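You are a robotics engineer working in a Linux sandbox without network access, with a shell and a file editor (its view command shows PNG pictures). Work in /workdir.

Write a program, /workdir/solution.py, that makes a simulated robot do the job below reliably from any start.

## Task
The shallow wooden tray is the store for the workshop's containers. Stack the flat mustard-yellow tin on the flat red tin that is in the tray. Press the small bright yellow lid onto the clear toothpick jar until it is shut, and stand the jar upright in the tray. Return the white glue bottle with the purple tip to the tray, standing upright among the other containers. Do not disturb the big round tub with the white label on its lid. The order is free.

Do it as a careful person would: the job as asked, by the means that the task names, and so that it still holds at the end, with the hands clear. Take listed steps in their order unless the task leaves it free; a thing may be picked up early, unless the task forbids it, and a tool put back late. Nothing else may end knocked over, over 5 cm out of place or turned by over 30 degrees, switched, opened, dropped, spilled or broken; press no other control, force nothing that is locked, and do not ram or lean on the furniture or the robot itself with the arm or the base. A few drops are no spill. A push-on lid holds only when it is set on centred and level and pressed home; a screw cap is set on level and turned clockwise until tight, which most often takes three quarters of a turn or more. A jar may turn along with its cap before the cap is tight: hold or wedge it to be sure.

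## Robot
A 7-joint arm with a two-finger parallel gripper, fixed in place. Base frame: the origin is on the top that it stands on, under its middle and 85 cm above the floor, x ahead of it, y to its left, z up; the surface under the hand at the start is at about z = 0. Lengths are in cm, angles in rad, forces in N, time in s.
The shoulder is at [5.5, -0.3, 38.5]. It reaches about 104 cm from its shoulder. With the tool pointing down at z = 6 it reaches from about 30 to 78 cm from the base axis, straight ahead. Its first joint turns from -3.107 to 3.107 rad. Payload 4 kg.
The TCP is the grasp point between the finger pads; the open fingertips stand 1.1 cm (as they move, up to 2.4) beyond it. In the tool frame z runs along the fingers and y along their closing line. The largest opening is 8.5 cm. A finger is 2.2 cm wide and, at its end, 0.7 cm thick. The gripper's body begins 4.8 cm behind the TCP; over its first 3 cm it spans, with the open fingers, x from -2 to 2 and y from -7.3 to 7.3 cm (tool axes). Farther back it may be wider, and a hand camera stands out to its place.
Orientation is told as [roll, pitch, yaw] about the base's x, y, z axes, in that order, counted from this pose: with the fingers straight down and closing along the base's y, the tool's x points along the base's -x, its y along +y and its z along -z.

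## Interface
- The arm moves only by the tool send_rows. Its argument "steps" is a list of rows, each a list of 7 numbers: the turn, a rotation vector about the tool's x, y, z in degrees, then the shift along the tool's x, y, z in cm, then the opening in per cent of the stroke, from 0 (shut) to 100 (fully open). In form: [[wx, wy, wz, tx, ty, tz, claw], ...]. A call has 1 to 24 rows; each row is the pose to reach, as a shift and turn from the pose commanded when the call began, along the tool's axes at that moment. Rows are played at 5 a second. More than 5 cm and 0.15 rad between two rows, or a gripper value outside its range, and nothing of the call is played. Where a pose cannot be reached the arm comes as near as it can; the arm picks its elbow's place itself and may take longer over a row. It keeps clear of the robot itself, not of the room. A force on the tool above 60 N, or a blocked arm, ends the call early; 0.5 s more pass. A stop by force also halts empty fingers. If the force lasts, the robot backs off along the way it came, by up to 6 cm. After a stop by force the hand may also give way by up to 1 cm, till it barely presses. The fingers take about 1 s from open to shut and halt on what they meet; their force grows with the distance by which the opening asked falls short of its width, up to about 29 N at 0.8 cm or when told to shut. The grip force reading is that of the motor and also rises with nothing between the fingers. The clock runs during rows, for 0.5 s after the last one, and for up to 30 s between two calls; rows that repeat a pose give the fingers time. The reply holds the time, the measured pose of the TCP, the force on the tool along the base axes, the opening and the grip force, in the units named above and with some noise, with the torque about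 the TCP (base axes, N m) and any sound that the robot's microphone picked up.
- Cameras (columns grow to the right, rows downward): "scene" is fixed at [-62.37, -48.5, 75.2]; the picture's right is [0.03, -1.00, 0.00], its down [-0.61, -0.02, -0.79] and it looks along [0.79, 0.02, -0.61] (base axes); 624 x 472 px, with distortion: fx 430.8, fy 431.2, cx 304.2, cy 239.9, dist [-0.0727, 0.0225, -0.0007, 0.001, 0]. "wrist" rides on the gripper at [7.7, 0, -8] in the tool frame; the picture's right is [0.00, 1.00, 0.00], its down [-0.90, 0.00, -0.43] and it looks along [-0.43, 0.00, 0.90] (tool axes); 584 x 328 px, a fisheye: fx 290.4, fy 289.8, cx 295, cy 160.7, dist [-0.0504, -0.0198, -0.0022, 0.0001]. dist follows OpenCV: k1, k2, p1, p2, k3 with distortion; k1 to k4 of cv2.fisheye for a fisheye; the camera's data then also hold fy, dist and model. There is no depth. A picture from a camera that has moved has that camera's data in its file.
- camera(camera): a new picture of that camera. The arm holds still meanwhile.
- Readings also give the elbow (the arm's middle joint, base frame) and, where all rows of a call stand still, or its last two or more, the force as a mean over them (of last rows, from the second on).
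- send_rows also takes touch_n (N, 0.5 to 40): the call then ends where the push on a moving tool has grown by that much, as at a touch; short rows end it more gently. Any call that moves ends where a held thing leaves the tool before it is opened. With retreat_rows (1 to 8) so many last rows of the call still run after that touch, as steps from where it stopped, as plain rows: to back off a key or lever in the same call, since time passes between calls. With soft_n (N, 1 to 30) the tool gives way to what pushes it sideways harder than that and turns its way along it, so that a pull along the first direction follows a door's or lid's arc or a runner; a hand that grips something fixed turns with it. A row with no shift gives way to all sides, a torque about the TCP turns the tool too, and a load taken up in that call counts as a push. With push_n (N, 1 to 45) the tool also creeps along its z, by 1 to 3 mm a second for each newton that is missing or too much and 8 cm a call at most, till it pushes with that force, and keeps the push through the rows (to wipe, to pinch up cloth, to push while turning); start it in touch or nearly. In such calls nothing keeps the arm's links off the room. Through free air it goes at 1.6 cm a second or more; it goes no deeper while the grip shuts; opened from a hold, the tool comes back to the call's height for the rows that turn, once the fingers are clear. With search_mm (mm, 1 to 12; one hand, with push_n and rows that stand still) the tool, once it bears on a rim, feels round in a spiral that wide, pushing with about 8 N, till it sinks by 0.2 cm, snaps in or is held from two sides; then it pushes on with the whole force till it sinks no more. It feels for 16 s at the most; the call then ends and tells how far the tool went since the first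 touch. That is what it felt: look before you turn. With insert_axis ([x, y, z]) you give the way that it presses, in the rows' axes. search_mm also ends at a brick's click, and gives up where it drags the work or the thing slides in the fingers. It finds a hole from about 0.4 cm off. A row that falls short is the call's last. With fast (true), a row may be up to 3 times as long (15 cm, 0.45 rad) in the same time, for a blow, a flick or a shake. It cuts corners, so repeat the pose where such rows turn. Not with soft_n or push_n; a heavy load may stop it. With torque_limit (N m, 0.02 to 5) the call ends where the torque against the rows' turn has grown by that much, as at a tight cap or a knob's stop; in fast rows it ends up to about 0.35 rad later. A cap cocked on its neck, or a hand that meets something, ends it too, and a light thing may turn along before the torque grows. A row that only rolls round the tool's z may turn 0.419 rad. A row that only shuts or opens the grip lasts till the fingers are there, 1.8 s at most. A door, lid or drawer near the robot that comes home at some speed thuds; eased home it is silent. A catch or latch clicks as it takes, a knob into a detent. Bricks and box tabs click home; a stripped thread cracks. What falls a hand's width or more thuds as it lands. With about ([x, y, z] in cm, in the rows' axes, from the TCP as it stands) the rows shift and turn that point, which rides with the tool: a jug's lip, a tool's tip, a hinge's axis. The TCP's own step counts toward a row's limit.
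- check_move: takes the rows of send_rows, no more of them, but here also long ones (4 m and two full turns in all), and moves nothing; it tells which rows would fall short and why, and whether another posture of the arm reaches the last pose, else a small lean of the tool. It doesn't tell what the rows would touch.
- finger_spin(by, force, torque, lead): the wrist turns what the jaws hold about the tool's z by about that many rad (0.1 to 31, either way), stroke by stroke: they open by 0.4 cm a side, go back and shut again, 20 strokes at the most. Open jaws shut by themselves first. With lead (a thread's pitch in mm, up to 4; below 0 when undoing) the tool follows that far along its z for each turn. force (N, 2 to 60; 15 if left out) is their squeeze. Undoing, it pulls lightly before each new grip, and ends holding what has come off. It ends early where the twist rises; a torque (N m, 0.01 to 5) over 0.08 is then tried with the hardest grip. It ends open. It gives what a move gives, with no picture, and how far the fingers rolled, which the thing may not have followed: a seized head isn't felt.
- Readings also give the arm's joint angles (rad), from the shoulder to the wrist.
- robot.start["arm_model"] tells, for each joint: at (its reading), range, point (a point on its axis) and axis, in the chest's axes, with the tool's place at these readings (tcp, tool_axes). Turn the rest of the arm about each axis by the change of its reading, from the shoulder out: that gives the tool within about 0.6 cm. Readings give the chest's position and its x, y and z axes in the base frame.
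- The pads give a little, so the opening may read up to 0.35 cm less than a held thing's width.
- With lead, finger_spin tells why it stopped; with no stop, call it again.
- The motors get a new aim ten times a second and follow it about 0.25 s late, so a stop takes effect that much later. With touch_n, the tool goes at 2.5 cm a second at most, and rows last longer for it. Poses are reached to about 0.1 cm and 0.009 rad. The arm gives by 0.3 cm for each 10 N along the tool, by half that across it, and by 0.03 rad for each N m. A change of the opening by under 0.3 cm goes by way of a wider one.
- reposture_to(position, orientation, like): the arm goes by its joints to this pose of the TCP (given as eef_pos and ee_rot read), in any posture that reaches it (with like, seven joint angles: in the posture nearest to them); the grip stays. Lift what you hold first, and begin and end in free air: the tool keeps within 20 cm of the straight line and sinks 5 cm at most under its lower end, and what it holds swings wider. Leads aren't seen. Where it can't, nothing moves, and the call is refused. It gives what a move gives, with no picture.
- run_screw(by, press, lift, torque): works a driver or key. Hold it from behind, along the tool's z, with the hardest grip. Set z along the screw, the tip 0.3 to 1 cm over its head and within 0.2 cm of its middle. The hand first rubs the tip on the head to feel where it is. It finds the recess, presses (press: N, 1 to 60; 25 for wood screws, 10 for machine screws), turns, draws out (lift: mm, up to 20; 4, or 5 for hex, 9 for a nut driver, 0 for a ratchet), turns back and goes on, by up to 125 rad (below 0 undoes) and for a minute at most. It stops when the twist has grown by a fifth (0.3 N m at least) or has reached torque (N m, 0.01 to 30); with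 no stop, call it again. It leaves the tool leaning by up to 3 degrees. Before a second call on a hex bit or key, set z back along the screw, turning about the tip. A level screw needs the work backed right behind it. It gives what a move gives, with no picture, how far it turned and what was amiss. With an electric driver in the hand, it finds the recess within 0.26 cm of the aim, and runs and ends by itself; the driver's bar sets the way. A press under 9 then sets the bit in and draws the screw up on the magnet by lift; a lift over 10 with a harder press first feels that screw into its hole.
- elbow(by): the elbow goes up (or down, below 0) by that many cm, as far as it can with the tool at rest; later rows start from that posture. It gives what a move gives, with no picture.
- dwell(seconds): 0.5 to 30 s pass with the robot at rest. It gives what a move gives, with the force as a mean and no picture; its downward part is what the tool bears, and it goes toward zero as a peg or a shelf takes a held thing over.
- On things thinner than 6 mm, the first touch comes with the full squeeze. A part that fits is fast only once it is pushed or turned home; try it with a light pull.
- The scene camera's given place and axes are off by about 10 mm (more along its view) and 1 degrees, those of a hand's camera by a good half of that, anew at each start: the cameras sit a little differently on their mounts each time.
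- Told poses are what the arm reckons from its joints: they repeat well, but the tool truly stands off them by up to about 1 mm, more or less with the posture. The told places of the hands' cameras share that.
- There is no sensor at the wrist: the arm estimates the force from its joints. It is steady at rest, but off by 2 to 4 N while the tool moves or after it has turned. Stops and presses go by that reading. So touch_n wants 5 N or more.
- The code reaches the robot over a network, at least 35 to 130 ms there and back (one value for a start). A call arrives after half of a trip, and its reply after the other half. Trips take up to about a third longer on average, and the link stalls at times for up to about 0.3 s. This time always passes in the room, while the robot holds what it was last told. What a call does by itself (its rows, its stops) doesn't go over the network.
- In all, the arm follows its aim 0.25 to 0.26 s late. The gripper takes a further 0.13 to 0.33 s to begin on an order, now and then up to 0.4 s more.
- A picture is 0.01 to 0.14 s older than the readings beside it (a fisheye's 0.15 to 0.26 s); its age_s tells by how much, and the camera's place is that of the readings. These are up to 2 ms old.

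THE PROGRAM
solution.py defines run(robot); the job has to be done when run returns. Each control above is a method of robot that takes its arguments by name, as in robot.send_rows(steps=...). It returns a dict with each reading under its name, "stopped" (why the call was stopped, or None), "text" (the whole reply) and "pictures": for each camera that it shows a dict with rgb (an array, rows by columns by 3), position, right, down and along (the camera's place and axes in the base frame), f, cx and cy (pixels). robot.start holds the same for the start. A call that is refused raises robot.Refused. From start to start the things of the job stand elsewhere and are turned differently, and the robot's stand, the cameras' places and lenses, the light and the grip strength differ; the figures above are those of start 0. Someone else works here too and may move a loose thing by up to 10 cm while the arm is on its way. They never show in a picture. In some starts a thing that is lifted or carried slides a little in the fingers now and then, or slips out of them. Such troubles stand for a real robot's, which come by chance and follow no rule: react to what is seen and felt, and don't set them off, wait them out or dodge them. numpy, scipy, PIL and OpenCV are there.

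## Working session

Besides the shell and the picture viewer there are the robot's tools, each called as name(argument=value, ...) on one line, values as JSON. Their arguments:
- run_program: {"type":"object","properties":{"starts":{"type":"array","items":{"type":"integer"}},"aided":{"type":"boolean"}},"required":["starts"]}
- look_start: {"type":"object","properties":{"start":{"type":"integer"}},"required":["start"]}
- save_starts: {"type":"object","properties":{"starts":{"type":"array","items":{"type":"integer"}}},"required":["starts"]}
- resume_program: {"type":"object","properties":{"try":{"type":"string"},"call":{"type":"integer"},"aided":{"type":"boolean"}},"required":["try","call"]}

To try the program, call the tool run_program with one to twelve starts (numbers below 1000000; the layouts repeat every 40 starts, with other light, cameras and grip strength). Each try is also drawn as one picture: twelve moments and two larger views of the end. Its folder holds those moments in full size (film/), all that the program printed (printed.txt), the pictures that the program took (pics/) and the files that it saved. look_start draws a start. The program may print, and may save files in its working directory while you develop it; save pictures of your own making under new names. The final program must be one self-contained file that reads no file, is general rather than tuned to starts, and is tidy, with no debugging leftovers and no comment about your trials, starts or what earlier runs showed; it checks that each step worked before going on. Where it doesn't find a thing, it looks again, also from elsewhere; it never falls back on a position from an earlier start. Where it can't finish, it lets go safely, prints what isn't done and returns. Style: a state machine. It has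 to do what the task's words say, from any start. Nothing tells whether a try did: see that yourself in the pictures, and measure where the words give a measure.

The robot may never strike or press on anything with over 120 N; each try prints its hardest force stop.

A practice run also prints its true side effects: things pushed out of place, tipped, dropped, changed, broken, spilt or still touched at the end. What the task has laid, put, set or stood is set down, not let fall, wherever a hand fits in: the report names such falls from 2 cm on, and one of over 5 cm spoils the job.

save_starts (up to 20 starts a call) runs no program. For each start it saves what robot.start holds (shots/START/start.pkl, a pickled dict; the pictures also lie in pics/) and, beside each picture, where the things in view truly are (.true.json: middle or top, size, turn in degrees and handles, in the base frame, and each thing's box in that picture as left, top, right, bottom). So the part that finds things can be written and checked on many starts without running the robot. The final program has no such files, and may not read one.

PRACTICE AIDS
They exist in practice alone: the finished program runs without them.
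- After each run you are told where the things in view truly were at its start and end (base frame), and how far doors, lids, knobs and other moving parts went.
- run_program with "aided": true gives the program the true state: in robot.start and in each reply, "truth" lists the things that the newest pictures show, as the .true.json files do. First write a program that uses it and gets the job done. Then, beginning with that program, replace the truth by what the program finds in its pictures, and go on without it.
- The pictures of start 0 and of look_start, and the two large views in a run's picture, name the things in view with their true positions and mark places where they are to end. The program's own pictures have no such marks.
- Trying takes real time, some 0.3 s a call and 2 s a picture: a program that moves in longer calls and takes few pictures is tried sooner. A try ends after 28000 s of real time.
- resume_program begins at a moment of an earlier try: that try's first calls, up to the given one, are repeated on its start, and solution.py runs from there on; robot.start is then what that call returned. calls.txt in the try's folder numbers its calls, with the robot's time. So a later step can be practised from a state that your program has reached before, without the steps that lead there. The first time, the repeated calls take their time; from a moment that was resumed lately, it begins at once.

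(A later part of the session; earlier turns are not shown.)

```bash
cd /workdir && ls && wc -l src/*.py && cat src/p1_geometry.py src/p2*.py
```

```text
base0.py
base1.py
build.py
data.py
ed.py
f1.py
geo.py
kin.py
lg.sh
lib.py
m2.py
m3.py
m4.py
m5.py
m6.py
m7.py
m8.py
mkworlds.py
mont.py
ov.py
pics
runs
sheet.py
shots
sim.py
solution.py
src
src_v1
start0
summ.py
t1.py
t10.py
t11.py
t12.py
t13.py
t2.py
t3.py
t4.py
t5.py
t6.py
t7.py
t8.py
t9.py
v
worlds.pkl
   65 src/collect.py
   67 src/dev.py
   27 src/exp1.py
   13 src/exp2.py
   35 src/exp3.py
  146 src/p1_geometry.py
  193 src/p2_things.py
  333 src/p3_vision.py
  193 src/p4_world.py
  213 src/p5_planning.py
  140 src/p6_arm.py
  480 src/p7_job.py
 1905 total
from collections import Counter
from copy import copy
from dataclasses import dataclass, field, replace
from enum import Enum, auto
from functools import lru_cache
from itertools import combinations, product

import cv2
import numpy as np
from scipy import ndimage
from scipy.optimize import least_squares
from scipy.spatial.distance import cdist
from scipy.spatial.transform import Rotation

# ---------------------------------------------------------------------------
# Geometry (cm, rad, N; base frame unless said otherwise)
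# ---------------------------------------------------------------------------

UP = np.array([0.0, 0.0, 1.0])
FINGERS_DOWN = np.diag([-1.0, 1.0, -1.0])
SHOULDER = np.array([6.0, 0.0, 38.5])
UPPER_ARM, FOREARM, HAND_LENGTH = 42.1, 31.4, 30.95
FULL_OPEN = 8.5


def unit(v):
    return v / np.linalg.norm(v, axis=-1, keepdims=True)


def wrap(angle):
    return (angle + np.pi) % (2 * np.pi) - np.pi


def level(angle):
    return np.array([np.cos(angle), np.sin(angle), 0.0])


def bearing(v):
    return np.arctan2(v[1], v[0])


def azimuth(p):
    return bearing(p[:2] - SHOULDER[:2])


def apart(a, b):
    return float(np.hypot(a[0] - b[0], a[1] - b[1]))


def at_height(p, z):
    return np.array([p[0], p[1], z], float)


def turn(rotvec):
    return Rotation.from_rotvec(rotvec).as_matrix()


def turn_of(matrix):
    return Rotation.from_matrix(matrix).as_rotvec()


def tool_axes(heading, lean):
    """Tool axes (columns) with a level closing line.

    heading: where the camera side faces, seen from above.
    lean: turn about the closing line; above 0 the camera is on top.
    """
    side = level(heading)
    x = np.cos(lean) * side + np.sin(lean) * UP
    z = np.sin(lean) * side - np.cos(lean) * UP
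    return np.array([x, [side[1], -side[0], 0.0], z]).T


def fingertip(opening):
    """How far the fingertips stand beyond the TCP at this opening."""
    return np.sqrt(5.715 ** 2 - (opening / 2 - 0.49) ** 2) - 3.2


@dataclass(frozen=True)
class Pose:
    p: np.ndarray
    heading: float
    lean: float = 0.0

    @property
    def axes(self):
        return tool_axes(self.heading, self.lean)

    @property
    def roll(self):
        """Heading counted from 'camera away from the base'."""
        return wrap(self.heading - azimuth(self.p))

    @property
    def skew(self):
        """How far the hand leans out of the arm's upright plane."""
        return abs(np.sin(self.roll) * np.sin(self.lean))

    def shifted(self, offset):
        return replace(self, p=self.p + offset)

    def to_base(self, local):
        return self.p + np.asarray(local) @ self.axes.T

    def to_tool(self, point):
        return (point - self.p) @ self.axes


def arm_joints(pose):
    """Wrist and elbow (held up) for a pose."""
    wrist = pose.p - HAND_LENGTH * pose.axes[:, 2]
    span = np.linalg.norm(wrist - SHOULDER)
    along = (wrist - SHOULDER) / span
    foot = (span ** 2 + UPPER_ARM ** 2 - FOREARM ** 2) / (2 * span)
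    rise = np.sqrt(max(UPPER_ARM ** 2 - foot ** 2, 0.0))
    return wrist, SHOULDER + foot * along + rise * unit(UP - along[2] * along)


def reach_margin(pose):
    """Roughly how many cm the pose lies inside the arm's reach."""
    wrist, elbow = arm_joints(pose)
    span = np.linalg.norm(wrist - SHOULDER)
    bend = np.arccos(np.clip(unit(wrist - elbow) @ pose.axes[:, 2], -1, 1))
    return min(span - 24.6, 73.0 - span, 20 * (1.95 - bend),
               20 * (2.7 - abs(pose.roll)), apart(wrist, SHOULDER) - 17.0)


def straight(start, goal, step):
    """Poses from start to goal along a straight line."""
    shift, spin, tilt = goal.p - start.p, wrap(goal.heading - start.heading), goal.lean - start.lean
    count = int(np.ceil(max(np.linalg.norm(shift) / step, np.hypot(spin, tilt) / 0.1, 1)))
    return [Pose(start.p + t * shift, start.heading + t * spin, start.lean + t * tilt)
            for t in np.arange(1, count + 1) / count]


def tool_of(reading):
    """Measured TCP and tool axes."""
    axes = Rotation.from_euler("xyz", reading["ee_rot"]).as_matrix() @ FINGERS_DOWN
    return np.array(reading["eef_pos"], float), axes


def pose_of(reading):
    p, axes = tool_of(reading)
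    heading = bearing(axes[:, 1]) + np.pi / 2
    return Pose(p, heading, np.arctan2(axes[2, 0], -axes[2, 2]))



# ---------------------------------------------------------------------------
# The things and their shapes
# ---------------------------------------------------------------------------

@dataclass(frozen=True)
class Colour:
    """How a colour is told from the rest of a white-balanced picture."""
    hue: tuple
    saturation: tuple
    value: tuple
    contrast: tuple  # RGB weights that fall off at the colour's edge


ANY_HUE = (-60, 300)
RED = Colour((-22, 2), (0.42, 1), (0.12, 2), (1, -1, 0))
MUSTARD = Colour((33.5, 42), (0.6, 1), (0.2, 2), (0, 1, -1))
YELLOW = Colour((43, 58), (0.6, 1), (0.2, 2), (0, 1, -1))
PURPLE = Colour((250, 295), (0.35, 1), (0.08, 2), (0, -1, 1))
WOOD = Colour((12, 42), (0.25, 0.72), (0.12, 2), (1, 0, -1))
TOOTHPICKS = Colour((15, 48), (0.16, 0.7), (0.12, 2), (0.33, 0.33, 0.33))
GLASS = Colour(ANY_HUE, (0, 0.4), (0.2, 0.7), (-0.5, 0, 1))
WHITE = Colour(ANY_HUE, (0, 0.2), (0.45, 2), (0, 0, 1))
BLACK = Colour(ANY_HUE, (0, 1), (0, 0.1), (-0.5, -0.5, 0))


@dataclass(frozen=True, eq=False)
class Part:
    """A convex piece, as points in its thing's frame (origin under the foot's middle)."""
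    points: np.ndarray
    colour: Colour = None
    label: tuple = (-1, -1)  # between these heights a label hides the colour

    def plain(self, points):
        return (points[:, 2] < self.label[0]) | (points[:, 2] > self.label[1])


def lathe(*profile):
    """Rings through (radius, height) pairs."""
    angle = np.linspace(0, 2 * np.pi, 60, endpoint=False)
    return np.vstack([np.c_[r * np.cos(angle), r * np.sin(angle), z + 0 * angle] for r, z in profile])


def block(length, width, height):
    return np.array([[x * length / 2, y * width / 2, z * height] for x in (-1, 1) for y in (-1, 1) for z in (0, 1)])


def flask(*profile):
    """Rounded rectangles through (half length, half width, height) triples."""
    angle = np.linspace(0, 2 * np.pi, 60, endpoint=False)
    x, y = (np.sign(v) * np.abs(v) ** 0.72 for v in (np.cos(angle), np.sin(angle)))
    return np.vstack([np.c_[a * x, b * y, z + 0 * angle] for a, b, z in profile])


@dataclass(frozen=True)
class Handle:
    """Where a thing is gripped: height on its axis, width there, and how far the fingertips pass it."""
    height: float
    width: float
    bite: float


@dataclass(frozen=True, eq=False)
class Kind:
    """parts[0] is the part that it is found by, parts[-1] its body; bulk lists (radius, top) from the foot up.

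    waists are heights at which its body can be gripped when it lies.
    """
    name: str
    parts: tuple
    bulk: tuple
    handle: Handle = None
    waists: tuple = ()

    @property
    def radius(self):
        return max(r for r, _ in self.bulk)

    @property
    def height(self):
        return self.bulk[-1][1]

    @property
    def colour(self):
        return self.parts[0].colour

    @property
    def clues(self):
        """The parts to look out for when it has fallen: an upturned lid shows little but its black inside."""
        return self.parts[:2 if self is LID else 1]


TRAY_SIZE, TRAY_WALL, TRAY_FLOOR = np.array([27.0, 19.0, 4.0]), 0.8, 0.4
LID_SEAT = 6.2  # height of the shut lid's lower edge over the jar's foot


def tin_parts(colour):
    return Part(lathe((3.48, 1.75), (3.55, 2.6)), colour), Part(lathe((3.4, 0), (3.4, 1.7)))


def lid_parts(base):
    dome = lathe((2.16, 1.0), (2.17, 1.6), (2.07, 2.1), (1.88, 2.45), (1.35, 2.7))
    return Part(dome + base * UP, YELLOW), Part(lathe((2.1, base), (2.1, base + 0.95)), BLACK)


TRAY = Kind("tray", (Part(block(*TRAY_SIZE + [0.15, 0.15, 0]), WOOD),), ((16.5, 4.0),))
TUB = Kind("tub", (Part(lathe((4.25, 9.3)), WHITE),), ((5.9, 9.3),))
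RED_TIN = Kind("red tin", tin_parts(RED), ((3.6, 2.6),))
TIN = Kind("mustard tin", tin_parts(MUSTARD), ((3.6, 2.6),), Handle(2.1, 7.1, 1.2))
LID = Kind("lid", lid_parts(0), ((2.2, 2.7),), Handle(0.8, 4.4, 0.55))
JAR = Kind("jar", (Part(lathe((2.0, 0), (2.0, 7.0)), TOOTHPICKS),), ((2.0, 7.0),), Handle(5.0, 4.0, 1.5))
SHUT_JAR = Kind("shut jar", (*lid_parts(LID_SEAT), Part(lathe((2.0, 0), (2.0, LID_SEAT)), GLASS)),
                ((2.2, 8.9),), Handle(6.8, 4.4, 1.6), waists=(4.0, 2.0))
BOTTLE = Kind("bottle", (Part(lathe((1.44, 13.55), (1.44, 14.95)), PURPLE),
                         Part(lathe((0.78, 14.95), (0.3, 17.6)), PURPLE),
                         Part(flask((3.0, 1.8, 0.0), (3.29, 2.09, 0.45), (3.29, 2.09, 9.55), (3.08, 1.9, 10.3),
                                    (1.05, 1.05, 13.2)), WHITE, label=(1.0, 8.4))),
              ((3.3, 11.5), (1.6, 15.0), (0.7, 17.5)), Handle(14.1, 2.9, 1.6), waists=(6.5, 8.5, 4.5, 2.5))


@dataclass(frozen=True, eq=False)
class Thing:
    kind: Kind
    foot: np.ndarray
    axes: np.ndarray = field(default_factory=lambda: np.eye(3))

    @property
    def axis(self):
        return self.axes[:, 2]

    @property
    def tilt(self):
        return np.arccos(np.clip(self.axis[2], -1, 1))

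    @property
    def upright(self):
        return self.tilt < 0.12

    @property
    def middle(self):
        return self.along(self.kind.height / 2)

    def along(self, height):
        return self.foot + height * self.axis

    def to_base(self, local):
        return self.foot + np.asarray(local) @ self.axes.T

    def shape(self, part):
        return self.to_base(part.points)

    @property
    def telling_parts(self):
        """The parts whose colour tells where it is; black counts only when it is turned up to the light."""
        return [part for part in self.kind.parts if part.colour and (part.colour is not BLACK or self.tilt > 1.0)]

    @property
    def mark(self):
        """Middle of the part that it is found by."""
        return self.to_base(self.kind.parts[0].points.mean(0))

    @property
    def points(self):
        return np.vstack([self.to_base(part.points[::4]) for part in self.kind.parts])

    @property
    def hull(self):
        """A convex shape that covers most of what the thing hides."""
        radius, top = self.kind.bulk[0]
        return self.to_base(lathe((radius, 0), (radius, top))[::3])

    def stood(self, foot):
        """The thing upright on this foot, facing as it does now."""
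        return Thing(self.kind, foot, turn(bearing(self.axes[:, 0]) * UP))

    def to_local(self, points):
        return (points - self.foot) @ self.axes

    def prisms(self, xy):
        """Upright cylinders that cover the thing, each as (distance from the places xy, top)."""
        bottom = 0.0
        for radius, top in self.kind.bulk:
            count = 1 if self.upright else 2 + int((top - bottom) / 2)
            for height in np.linspace(top, bottom, count):
                centre = self.along(height)
                yield np.linalg.norm(xy - centre[:2], axis=-1) - radius, centre[2] + radius * np.sin(self.tilt)
            bottom = top

    def nudged(self, change):
        """Shifted by change[:3] and turned about its middle by change[3:]."""
        axes = turn(change[3:]) @ self.axes
        return Thing(self.kind, self.middle + change[:3] - axes[:, 2] * self.kind.height / 2, axes)
```

```bash
cd /workdir && cat src/p3*.py src/p4*.py
```

```text
# ---------------------------------------------------------------------------
# Vision: find colour patches, then fit the known shapes to their edges
# ---------------------------------------------------------------------------

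EDGE_BLEED = 0.3  # pixels by which blur makes a bright thing look larger


class View:
    """A picture and its camera. mount (turn, shift) corrects the camera's told place."""

    def __init__(self, picture, mount):
        rgb = cv2.GaussianBlur(picture["rgb"].astype(np.float32) / 255, (0, 0), 0.7)
        top, low = rgb.max(2), rgb.min(2)
        grey = rgb[(top - low < 0.2 * top) & (top > 0.12) & (top < 0.95)]
        cast = np.median(grey / grey.mean(1, keepdims=True), axis=0) if len(grey) else np.ones(3)
        self.rgb = (rgb / cast).astype(np.float32)
        self.hsv = cv2.cvtColor(self.rgb, cv2.COLOR_RGB2HSV)
        self.mount = mount
        self.told_origin = np.array(picture["position"], float)
        self.told_axes = Rotation.from_matrix(np.array([picture[k] for k in ("right", "down", "along")]).T).as_matrix()
        self.focal = np.array([picture["f"], picture.get("fy", picture["f"])])
        self.centre = np.array([picture["cx"], picture["cy"]])
        self.dist = np.array(picture["dist"], float)
        self.fisheye = picture["model"] == "fisheye"
        self.blocked = np.zeros(rgb.shape[:2], np.uint8)

    @property
    def origin(self):
        return self.told_origin + self.told_axes @ self.mount[3:]

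    @property
    def axes(self):
        return self.told_axes @ turn(self.mount[:3])

    def project(self, points):
        q, k = (np.atleast_2d(points) - self.origin) @ self.axes, self.dist
        if self.fisheye:
            r = np.hypot(q[:, 0], q[:, 1]) + 1e-9
            angle = np.minimum(np.arctan2(r, q[:, 2]), 1.4)
            xy = q[:, :2] * (angle * np.polyval([*k[::-1], 1], angle ** 2) / r)[:, None]
        else:
            x, y = np.clip(q[:, :2] / np.maximum(q[:, 2:], 1e-3), -1.5, 1.5).T
            r2 = x * x + y * y
            gain = np.polyval([k[4], k[1], k[0], 1], r2)
            xy = np.c_[x * gain + 2 * k[2] * x * y + k[3] * (r2 + 2 * x * x),
                       y * gain + 2 * k[3] * x * y + k[2] * (r2 + 2 * y * y)]
        return xy * self.focal + self.centre

    def rays(self, pixels):
        xy = ((np.atleast_2d(pixels) - self.centre) / self.focal)[:, None]
        undistort = cv2.fisheye.undistortPoints if self.fisheye else cv2.undistortPoints
        return unit(np.c_[undistort(xy, np.eye(3), self.dist)[:, 0], np.ones(len(xy))]) @ self.axes.T

    def on_plane(self, pixels, z):
        rays = self.rays(pixels)
        return self.origin + rays * ((z - self.origin[2]) / np.minimum(rays[:, 2:], -0.02))

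    def shows(self, pixels, border=3):
        """Which pixels lie in the picture and are not behind the hand."""
        rows, columns = self.blocked.shape
        x, y = np.round(pixels).astype(int).T
        inside = (x >= border) & (x < columns - border) & (y >= border) & (y < rows - border)
        if self.fisheye:
            inside &= np.linalg.norm((pixels - self.centre) / self.focal, axis=1) < 0.95
        return inside & (self.blocked[y.clip(0, rows - 1), x.clip(0, columns - 1)] == 0)

    def mask(self, colour, glare=0.0):
        """Where the colour is; glare is the share of its saturation that may be washed out."""
        hue, saturation, value = (self.hsv[..., 0] + 60) % 360 - 60, self.hsv[..., 1], self.hsv[..., 2]
        return ((hue >= colour.hue[0]) & (hue <= colour.hue[1]) & (value >= colour.value[0]) & (value <= colour.value[1])
                & (saturation >= (1 - glare) * colour.saturation[0]) & (saturation <= colour.saturation[1]))

    def outline(self, points, count=60):
        """Evenly spread places on a convex shape's outline, as weights on its points."""
        rays = points - self.origin
        ahead = unit(rays.mean(0))
        across = np.linalg.svd(ahead[None])[2][1]
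        flat = rays @ np.c_[across, np.cross(ahead, across)] / np.maximum(rays @ ahead, 0.1)[:, None]
        hull = cv2.convexHull(np.float32(1000 * flat), returnPoints=False)[:, 0]
        hull = np.append(hull, hull[0])
        run = np.append(0, np.cumsum(np.linalg.norm(np.diff(flat[hull], axis=0), axis=1)))
        place = np.interp((np.arange(count) + 0.5) / count * run[-1], run, np.arange(len(hull)))
        side, share = place.astype(int), place % 1
        weights = np.zeros((count, len(points)))
        weights[np.arange(count), hull[side]] = 1 - share
        weights[np.arange(count), hull[side + 1]] += share
        return weights

    def silhouette(self, points):
        return self.project(self.outline(points) @ points)

    def filled(self, *shapes):
        area = np.zeros_like(self.blocked)
        for points in shapes:
            cv2.fillPoly(area, [np.int32(np.round(self.silhouette(points)))], 1)
        return area

    def past(self, shapes):
        """This view without the parts that these shapes cover."""
        view = copy(self)
        view.blocked = self.blocked | cv2.dilate(self.filled(*shapes), np.ones((7, 7)))
        return view

    def whole(self):
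        """This view with nothing left out."""
        view = copy(self)
        view.blocked = np.zeros_like(self.blocked)
        return view

    def sample(self, image, pixels):
        return cv2.remap(image, np.float32(pixels), None, cv2.INTER_LINEAR, borderMode=cv2.BORDER_REPLICATE)


@dataclass
class Edges:
    """Edge points found in a view for some places (in the thing's frame) on its outline."""
    view: View
    places: np.ndarray
    pixels: np.ndarray
    normals: np.ndarray
    expected: int
    slack: float  # pixels by which an edge may lie off the outline and still be on it

    def misses(self, thing):
        return np.sum((self.view.project(thing.to_base(self.places)) - self.pixels) * self.normals, axis=1)


def hiding(view, thing, part):
    """Shapes of the thing's other parts that lie between this part and the camera."""
    eye, heights = thing.to_local(view.origin)[2], part.points[:, 2]
    return [thing.shape(other) for other in thing.kind.parts
            if heights.max() < min(eye, other.points[:, 2].mean()) or heights.min() > max(eye, other.points[:, 2].mean())]


def find_edges(view, thing, part, reach):
    """Look across a part's expected outline, up to reach cm each way, for its colour's edge."""
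    points = thing.shape(part)
    weights = view.outline(points)
    pixels = view.project(weights @ points)
    tangents = unit(np.roll(pixels, -1, 0) - np.roll(pixels, 1, 0) + 1e-9)
    normals = tangents[:, ::-1] * [1, -1]
    normals *= np.sign(np.sum(normals * (pixels - pixels.mean(0))))
    scale = view.focal[0] / np.linalg.norm(points.mean(0) - view.origin)
    span = max(2.5, reach * scale)
    offsets = np.arange(-span - 1, span + 1.1, 0.5)
    lines = pixels[:, None] + offsets[:, None] * normals[:, None]
    profile = np.mean([view.sample(view.rgb, lines + t * tangents[:, None]) for t in (-1, 0, 1)], axis=0)
    profile = profile @ np.float32(part.colour.contrast)
    fall = profile[:, :-4] - profile[:, 4:]
    best = np.argmax(fall * np.exp(-0.5 * (offsets[2:-2] / span) ** 2), axis=1).clip(1, fall.shape[1] - 2)
    before, peak, after = (fall[np.arange(len(fall)), best + i] for i in (-1, 0, 1))
    offset = offsets[best + 2] + 0.25 * np.clip((before - after) / np.minimum(before - 2 * peak + after, -1e-6), -2, 2)
    found = pixels + (offset[:, None] - EDGE_BLEED) * normals
    visible = view.shows(pixels) & view.shows(found) & part.plain(weights @ part.points)
    alike = [thing.shape(other) for other in thing.kind.parts if other is not part and other.colour is part.colour]
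    covered = view.filled(*alike, *hiding(view, thing, part))
    visible &= view.sample(covered, (pixels + 2 * normals * bool(alike))[None])[0] == 0
    good = visible & (peak > max(0.012, 0.25 * np.percentile(peak, 75)))
    return Edges(view, (weights @ part.points)[good], found[good], normals[good], int(visible.sum()), max(1.2, 0.08 * scale))


STANDING = np.eye(6)[:2]
TURNING = np.eye(6)[[0, 1, 5]]
FLOATING = np.eye(6)[:3]
TUMBLING = np.diag([1, 1, 1, 0.3, 0.3, 0.3])


def fit(things, freedoms, views, reaches=(0.8, 0.3, 0.15), mount=None):
    """Move each thing along its freedoms till its outline meets the views' edges.

    With mount, that camera correction is fitted too. Returns the things, and
    for each the share of its visible outline that has an edge right on it.
    """
    bounds = np.cumsum([0] + [len(free) for free in freedoms])
    for reach in reaches:
        edges = [[find_edges(view, thing, part, reach) for view in views for part in thing.telling_parts
                  if view.shows(view.project(thing.to_base(part.points.mean(0))), -30)[0]]
                 for thing in things]

        def moved(x):
            return [thing.nudged(x[a:b] @ free) for thing, free, a, b in zip(things, freedoms, bounds, bounds[1:])]

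        def misses(x):
            terms = [0.05 * x[:bounds[-1]]]
            if mount is not None:
                mount[:] = x[bounds[-1]:]
                terms.append(mount * [30, 30, 30, 1, 1, 1])
            return np.concatenate(terms + [e.misses(thing) for thing, group in zip(moved(x), edges) for e in group])

        start = np.append(np.zeros(bounds[-1]), [] if mount is None else mount)
        best = least_squares(misses, start, loss="cauchy", f_scale=0.4 + reach, max_nfev=15).x
        misses(best)
        things = moved(best)
    support = [sum(np.sum(np.abs(e.misses(thing)) < e.slack) for e in group) / max(sum(e.expected for e in group), 30)
               for thing, group in zip(things, edges)]
    return things, support


def patches(view, colour):
    """Centre (pixels) and area of each patch of a colour, the largest first."""
    mask = cv2.morphologyEx(np.uint8(view.mask(colour) & (view.blocked == 0)), cv2.MORPH_CLOSE, np.ones((5, 5)))
    _, _, stats, centres = cv2.connectedComponentsWithStats(mask if colour is BLACK else np.uint8(ndimage.binary_fill_holes(mask)))
    order = [i for i in np.argsort(-stats[:, cv2.CC_STAT_AREA]) if i and stats[i, cv2.CC_STAT_AREA] >= 12]
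    return [(centres[i], stats[i, cv2.CC_STAT_AREA]) for i in order[:16]]


def glimpses(view, part):
    """Sight lines to patches that could be this part of a fallen thing, each with the place where it would lie."""
    for centre, area in patches(view, part.colour):
        place = view.on_plane(centre, 2.3)[0]
        share = area / np.pi / (np.abs(part.points[:, 0]).max() * view.focal[0] / np.linalg.norm(place - view.origin)) ** 2
        if apart(place, SHOULDER) < 110 and (part.colour is not BLACK or 0.5 < share < 1.8):
            yield view.rays(centre)[0], place


def overlap(thing, views):
    """How well (0 to 1) the thing's main colour lies where the views would show it."""
    main = thing.kind.parts[1 if thing.kind is LID and thing.tilt > 2.0 else 0]
    shape = thing.shape(main)
    both = either = 1e-3
    for view in views:
        if not view.shows(view.project(shape.mean(0)))[0]:
            continue
        expected = np.zeros(view.blocked.shape, bool)
        for part in thing.kind.parts:
            if part.colour is main.colour:
                expected |= view.filled(thing.shape(part)) > view.filled(*hiding(view, thing, part))
        counted = ((view.filled(1.3 * shape - 0.3 * shape.mean(0)) > 0) | expected) & (view.blocked == 0)
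        both += np.sum(view.mask(main.colour, 0.35) & expected & counted) / max(counted.sum(), 1)
        either += np.sum((view.mask(main.colour) | expected) & counted) / max(counted.sum(), 1)
    return both / either


def standing_guesses(kind, view, ground):
    """Where the thing could stand upright, going by patches of its colour of about the right size."""
    for centre, area in patches(view, kind.colour):
        thing = Thing(kind, at_height(view.on_plane(centre, ground + kind.parts[0].points[:, 2].mean())[0], ground))
        if apart(thing.foot, SHOULDER) < 115 and 0.2 < area / max(view.filled(thing.shape(kind.parts[0])).sum(), 1) < 2.2:
            yield thing


def refit(thing, freedom, views, reach=1.0):
    """The thing fitted to the views, and how well (0 to 1) it then matches them."""
    (thing,), (support,) = fit([thing], [freedom], views, reach * np.array([1.0, 0.5, 0.25, 0.12]))
    return thing, support * min(1.0, overlap(thing, views) / (0.2 if thing.kind is JAR else 0.6))


def find_standing(kind, views, ground=0.0, allowed=lambda thing: True):
    """The best match for a thing that stands upright at this height, and how good it is."""
    guesses = []
    for view in views:
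        for guess in standing_guesses(kind, view, ground):
            if allowed(guess) and all(apart(guess.foot, other.foot) > 0.4 * kind.radius for other in guesses):
                guesses.append(guess)
    yaws = np.linspace(0, np.pi, {TRAY: 6, BOTTLE: 3}.get(kind, 1), endpoint=False)
    fits = [refit(replace(guess, axes=turn(yaw * UP)), sliding(guess), views, max(0.3 * kind.radius, 1.2))
            for guess in guesses[:8] for yaw in yaws]
    return best_of(match for match in fits if allowed(match[0]))


def sliding(thing):
    """The ways in which the thing can move on its support and look different."""
    return STANDING if thing.upright and thing.kind not in (TRAY, BOTTLE) else TURNING


def best_of(matches):
    return max(matches, key=lambda match: match[1], default=(None, 0.0))


def crossings(views, part, near):
    """Places near this one where the part may be: where sight lines to its colour meet, or come down."""
    lines = [[(view.origin, ray, place) for ray, place in glimpses(view, part) if apart(place, near) < 22][:3] for view in views]
    places = []
    for first, second in combinations(lines, 2):
        for (a, u, _), (b, v, _) in product(first, second):
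            s, t = np.linalg.lstsq(np.c_[u, -v], b - a, rcond=None)[0]
            if np.linalg.norm(a + s * u - b - t * v) < 1.5 and -1 < a[2] + s * u[2] < 17:
                places.append((a + s * u + b + t * v) / 2)
    places += [found[0][2] for found in lines if found]
    return [place for i, place in enumerate(places) if all(np.linalg.norm(place - other) > 0.8 for other in places[:i])]


def attitudes(kind):
    tilts, count = ((0.4, 0.7, 0.95, 1.15, 1.35, 1.57, 1.8), 48) if kind.height > 5 else ((0, 0.5, 1.0, 1.57, 2.0, 2.6, 3.14), 12)
    return np.array([turn(2 * np.pi * i / count * UP) @ turn([tilt, 0, 0]) for tilt in tilts for i in range(count)])


def colour_hits(kind, feet, axes, views):
    """For many poses at once: how much of each part lies on its own colour."""
    score = np.zeros(len(feet))
    for view, part in product(views, [part for part in kind.parts if part.colour]):
        probes = part.points[part.plain(part.points)][::5]
        probes = 0.8 * probes + 0.2 * part.points.mean(0)
        pixels = view.project((feet[:, None] + probes @ axes.transpose(0, 2, 1)).reshape(-1, 3))
        hits = view.sample(np.float32(view.mask(part.colour, 0.2)), pixels.reshape(len(feet), -1, 2))
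        score += (hits * view.shows(pixels).reshape(hits.shape)).mean(1) * (0.3 if part.colour is GLASS else 1.0)
    return score


def find_fallen(kind, views, near):
    """The best match for a thing in any attitude near this place, and how good it is."""
    turns = attitudes(kind)
    guesses = []
    for part in kind.clues:
        for place in crossings(views, part, near):
            feet = place - turns @ part.points.mean(0)
            scores = colour_hits(kind, feet, turns, views)
            guesses += [(score, Thing(kind, foot, axes)) for score, foot, axes in zip(scores, feet, turns)]
    chosen = []
    for _, guess in sorted(guesses, key=lambda guess: -guess[0]):
        new_tilt = all(abs(guess.tilt - other.tilt) > 0.1 for other in chosen)
        distinct = len(chosen) < 5 and all(guess.axis @ other.axis < 0.96 or apart(guess.mark, other.mark) > 2 for other in chosen)
        if (new_tilt or distinct) and guess.points[:, 2].min() > -1.5:
            chosen.append(guess)
    matches = [refit(guess, TUMBLING, views, 1.2) for guess in chosen]
    thing, match = best_of(match for match in matches if match[0].points[:, 2].min() > -0.8)
    return refit(thing, TUMBLING, views, 0.5) if thing else (None, 0.0)


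def swing(thing, height, axis):
    """The freedom to turn about an axis through the thing's point at this height."""
    return np.append(np.cross(axis, thing.middle - thing.along(height)), axis)


def find_slid(thing, handle, pose, view):
    """The best match for a gripped thing that may have slid and tilted between the pads."""
    x, y, z = pose.axes.T
    freedom = np.array([np.append(x, 0 * x), np.append(z, 0 * z), np.append(0.2 * y, 0 * y),
                        0.1 * swing(thing, handle.height, y), 0.02 * swing(thing, handle.height, np.cross(y, thing.axis))])
    starts = product((0, -0.8, 0.8), (0, -0.8, 0.8), (0,), (0, -2, 2), (0,))
    return best_of(refit(thing.nudged(np.array(start) @ freedom), freedom, [view], 0.8) for start in starts)


# ---------------------------------------------------------------------------
# What is known of the room, and how much room the hand has in it
# ---------------------------------------------------------------------------

BASE_RADIUS = 15.5
HEADROOM = 2.0  # kept over things when passing


def hand_boxes(opening):
    """The hand as boxes (x, y and z ranges in the tool frame); the first six make the fingers."""
    tip, gap = fingertip(opening), opening / 2
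    finger = [((-1.1, 1.1), (gap, gap + 0.75), (tip - 2.0, tip)),
              ((-1.1, 1.1), (gap, gap + 1.3), (tip - 4.2, tip - 2.0)),
              ((-1.9, 1.9), (gap, gap + 3.1), (tip - 7.0, tip - 4.2))]
    return finger + [(x, (-y[1], -y[0]), z) for x, y, z in finger] + [
        ((-2.0, 2.0), (-6.6, 6.6), (-9.5, -4.8)),
        ((-5.5, 0.0), (-3.0, 3.0), (-12.0, -7.0)),
        ((0.0, 9.7), (-1.8, 1.8), (-11.5, -7.0)),
        ((0.0, 8.5), (-4.7, 4.7), (-17.0, -13.5))]


def box_surface(box, spacing=1.2):
    lines = [np.linspace(low, high, int(np.ceil((high - low) / spacing)) + 1) for low, high in box]
    grid = np.stack(np.meshgrid(*lines, indexing="ij"), axis=-1)
    inner = np.zeros(grid.shape[:3], bool)
    inner[1:-1, 1:-1, 1:-1] = True
    return grid[~inner]


@lru_cache(maxsize=None)
def hand_points(opening):
    wrist = lathe(*[(4.6, -z) for z in (7.8, 10, 12.5, 15, 18, 22, 26, 31, 36)])[::3]
    return np.vstack([wrist] + [box_surface(box) for box in hand_boxes(opening)])


def placed(poses, local):
    return np.array([pose.to_base(local) for pose in poses])


@dataclass
class World:
    things: dict = field(default_factory=dict)
    unsure: set = field(default_factory=set)   # kinds that may no longer be where they are noted
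    walls: list = field(default_factory=list)  # (outward normal, offset)
    worktop: np.ndarray = field(default_factory=lambda: np.zeros((0, 3)))  # places well inside its edges
    litter: np.ndarray = field(default_factory=lambda: np.zeros((0, 3)))   # places where nothing should be stood

    def note(self, thing):
        self.things[thing.kind] = thing
        self.unsure.discard(thing.kind)

    def knows(self, kind):
        return kind in self.things and kind not in self.unsure

    def in_front(self, view, kind, place):
        """Shapes of the other things that may hide this place from the view."""
        return [thing.hull for thing in self.things.values() if thing.kind not in (kind, TRAY, *self.unsure)
                and np.linalg.norm(thing.along(thing.kind.bulk[0][1]) - view.origin) < np.linalg.norm(place - view.origin) - 2]

    def off_worktop(self, places):
        """How far each place is from the part of the worktop where a falling thing is safe."""
        return cdist(places[:, :2], self.worktop[:, :2]).min(1, initial=99.0)

    def inside_tray(self, points):
        """How far points lie inside the tray's inner walls (below 0: outside them)."""
        over = np.abs(self.things[TRAY].to_local(points)[..., :2]) - TRAY_SIZE[:2] / 2
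        outside = np.linalg.norm(np.maximum(over, 0), axis=-1) + np.minimum(over.max(-1), 0)
        return -outside - TRAY_WALL

    def ground(self, points):
        return TRAY_FLOOR * (self.inside_tray(points) > 0) if TRAY in self.things else 0.0 * points[..., 2]

    def prisms(self, points, skip):
        """For each obstacle: the points' level distance from it, and its top."""
        xy = points[..., :2]
        yield np.linalg.norm(xy, axis=-1) - BASE_RADIUS, 45.0
        for normal, offset in self.walls:
            yield offset - xy @ normal[:2], 200.0
        for kind, thing in self.things.items():
            if kind is TRAY:
                yield np.abs(self.inside_tray(points) + TRAY_WALL / 2) - TRAY_WALL / 2, TRAY_SIZE[2]
            elif kind not in skip:
                yield from thing.prisms(xy)

    def room(self, points, skip=()):
        return least_gap(points, self.prisms(points, skip))

    def lift_needed(self, points, skip):
        """For each set of points along a way: how far it must rise to pass over what is beside it."""
        lifts = []
        for gap, top in self.prisms(points, skip):
            beside = 1.8 if top < 40 else min(1.8, gap[[0, -1]].min() - 0.1)
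            lifts.append(np.where(gap < beside, top + HEADROOM - points[..., 2], -99.0).max(-1))
        return np.max(lifts, axis=0)

    def floor_gap(self, spots, kind):
        """Level distance between a thing standing at each spot and its neighbours."""
        return np.min([gap for gap, _ in self.prisms(spots, (kind,))], axis=0) - kind.radius

    def tray_spot(self, kind, later):
        """The roomiest place in the tray that also leaves room for the kinds that come later."""
        x, y = np.meshgrid(*[np.arange(-side / 2, side / 2, 0.4) for side in TRAY_SIZE[:2]])
        spots = self.things[TRAY].to_base(np.c_[x.ravel(), y.ravel(), np.full(x.size, TRAY_FLOOR)])
        spots = spots[self.inside_tray(spots) > 2]

        def gaps(of):
            to_litter = cdist(spots, self.litter).min(1, initial=99.0) - of.radius
            return np.minimum(self.floor_gap(spots, of), np.maximum(to_litter + 0.4, 0.2))

        score = gaps(kind)
        for other in later:
            shared = np.minimum(gaps(other), cdist(spots, spots) - kind.radius - other.radius).max(1)
            score = np.minimum(score, shared) + 0.1 * score
        best = np.argmax(score)
        return spots[best] if gaps(kind)[best] > 0 else None

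    def free_spots(self, thing, count=6):
        """Places on the worktop with room all round, handy for the arm and not far from the thing."""
        places = self.worktop[self.inside_tray(self.worktop) < 0]
        gap = np.minimum(self.floor_gap(places, thing.kind), cdist(places, self.litter).min(1, initial=99.0))
        radius = np.linalg.norm(places[:, :2] - SHOULDER[:2], axis=1)
        cost = (np.linalg.norm(places - thing.middle, axis=1) + 6 * np.maximum(9 - gap, 0)
                + 6 * np.maximum(np.abs(radius - 55) - 14, 0))
        spots = []
        for i in np.argsort(cost):
            if len(spots) < count and gap[i] > 3 and all(apart(places[i], spot) > 7 for spot in spots):
                spots.append(places[i])
        return spots

    def spot_under(self, thing):
        """The place right under a carried thing, in a list that is empty unless it can stand there."""
        spot = at_height(thing.foot, self.ground(thing.foot))[None]
        free = self.floor_gap(spot, thing.kind)[0] > 0.3 and cdist(spot, self.litter).min(initial=99.0) > thing.kind.radius
        return list(spot) if free and self.off_worktop(spot)[0] < 3 else []


def least_gap(points, prisms):
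    """The least distance from each set of points to upright prisms (below 0: inside one)."""
    gaps = []
    for gap, top in prisms:
        over = points[..., 2] - top
        gaps.append((np.hypot(np.maximum(gap, 0), np.maximum(over, 0)) + np.minimum(np.maximum(gap, over), 0)).min(-1))
    return np.min(gaps, axis=0)


def plan_view(views, points):
    """Each view's brightness at a grid of points; NaN where it doesn't show them."""
    layers = []
    for view in views:
        pixels = view.project(points.reshape(-1, 3))
        layer = view.sample(view.rgb.mean(2), pixels.reshape(*points.shape[:2], 2))
        layer[~view.shows(pixels).reshape(layer.shape)] = np.nan
        layers.append(layer)
    return np.array(layers)


def map_worktop(world, views):
    """Note the extent of the dark worktop round the tray, and the bright wall behind it."""
    x, y = np.meshgrid(*2 * [np.arange(-60.0, 60.5)])
    grid, distance = world.things[TRAY].foot + np.stack([x, y, 0 * x], axis=-1), np.hypot(x, y)
    layers = plan_view(views, grid)
    layers /= np.nanpercentile(layers[:, distance < 30], 25, axis=1)[:, None, None]
    light = np.fmin.reduce(layers)
    seen = np.isfinite(light) & (distance < 55)

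    steps = []
    for angle in np.radians(np.arange(0, 360, 1.5)):
        band = np.round(x[seen] * np.cos(angle) + y[seen] * np.sin(angle)).astype(int) + 60
        profile = np.bincount(band, light[seen], 121) / (np.bincount(band, minlength=121) + 10)
        rise = np.convolve(profile, [1] * 4 + [-1] * 4, "same")[77:110] / 4
        steps.append((rise.max(), angle, 16.5 + np.argmax(rise)))
    rise, angle, offset = max(steps)
    if rise > 1.0:
        world.walls = [(level(angle), offset + level(angle) @ world.things[TRAY].foot - 1.0)]

    regions, _ = ndimage.label((np.nan_to_num(light, nan=9.0) < 1.5) | (world.inside_tray(grid) > -4))
    inland = ndimage.distance_transform_edt(np.pad(ndimage.binary_fill_holes(regions == regions[60, 60]), 1))[1:-1, 1:-1]
    world.worktop = grid[(inland > 7) & (x % 2 == 0) & (y % 2 == 0)]


def map_litter(world, views):
    """Note small dark bits that lie on the tray's floor, so that nothing is stood on them."""
    x, y = np.meshgrid(*[np.arange(-side / 2, side / 2, 0.1) for side in TRAY_SIZE[:2]])
    grid = world.things[TRAY].to_base(np.stack([x, y, TRAY_FLOOR + 0.2 + 0 * x], axis=-1))
    shade = [layer / cv2.morphologyEx(np.nan_to_num(layer) + 1e-3, cv2.MORPH_CLOSE, np.ones((13, 13)))
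             for layer in plan_view(views, grid)]
    dark = (np.ma.median(np.ma.masked_invalid(shade), axis=0).filled(1.0) < 0.89) & (world.inside_tray(grid) > 0)
    regions, _ = ndimage.label(ndimage.binary_dilation(dark, iterations=3))
    small = [i + 1 for i, box in enumerate(ndimage.find_objects(regions))
             if max(side.stop - side.start for side in box) < 26 and np.sum(dark[box]) > 12]
    world.litter = grid[dark & np.isin(regions, small)]
```

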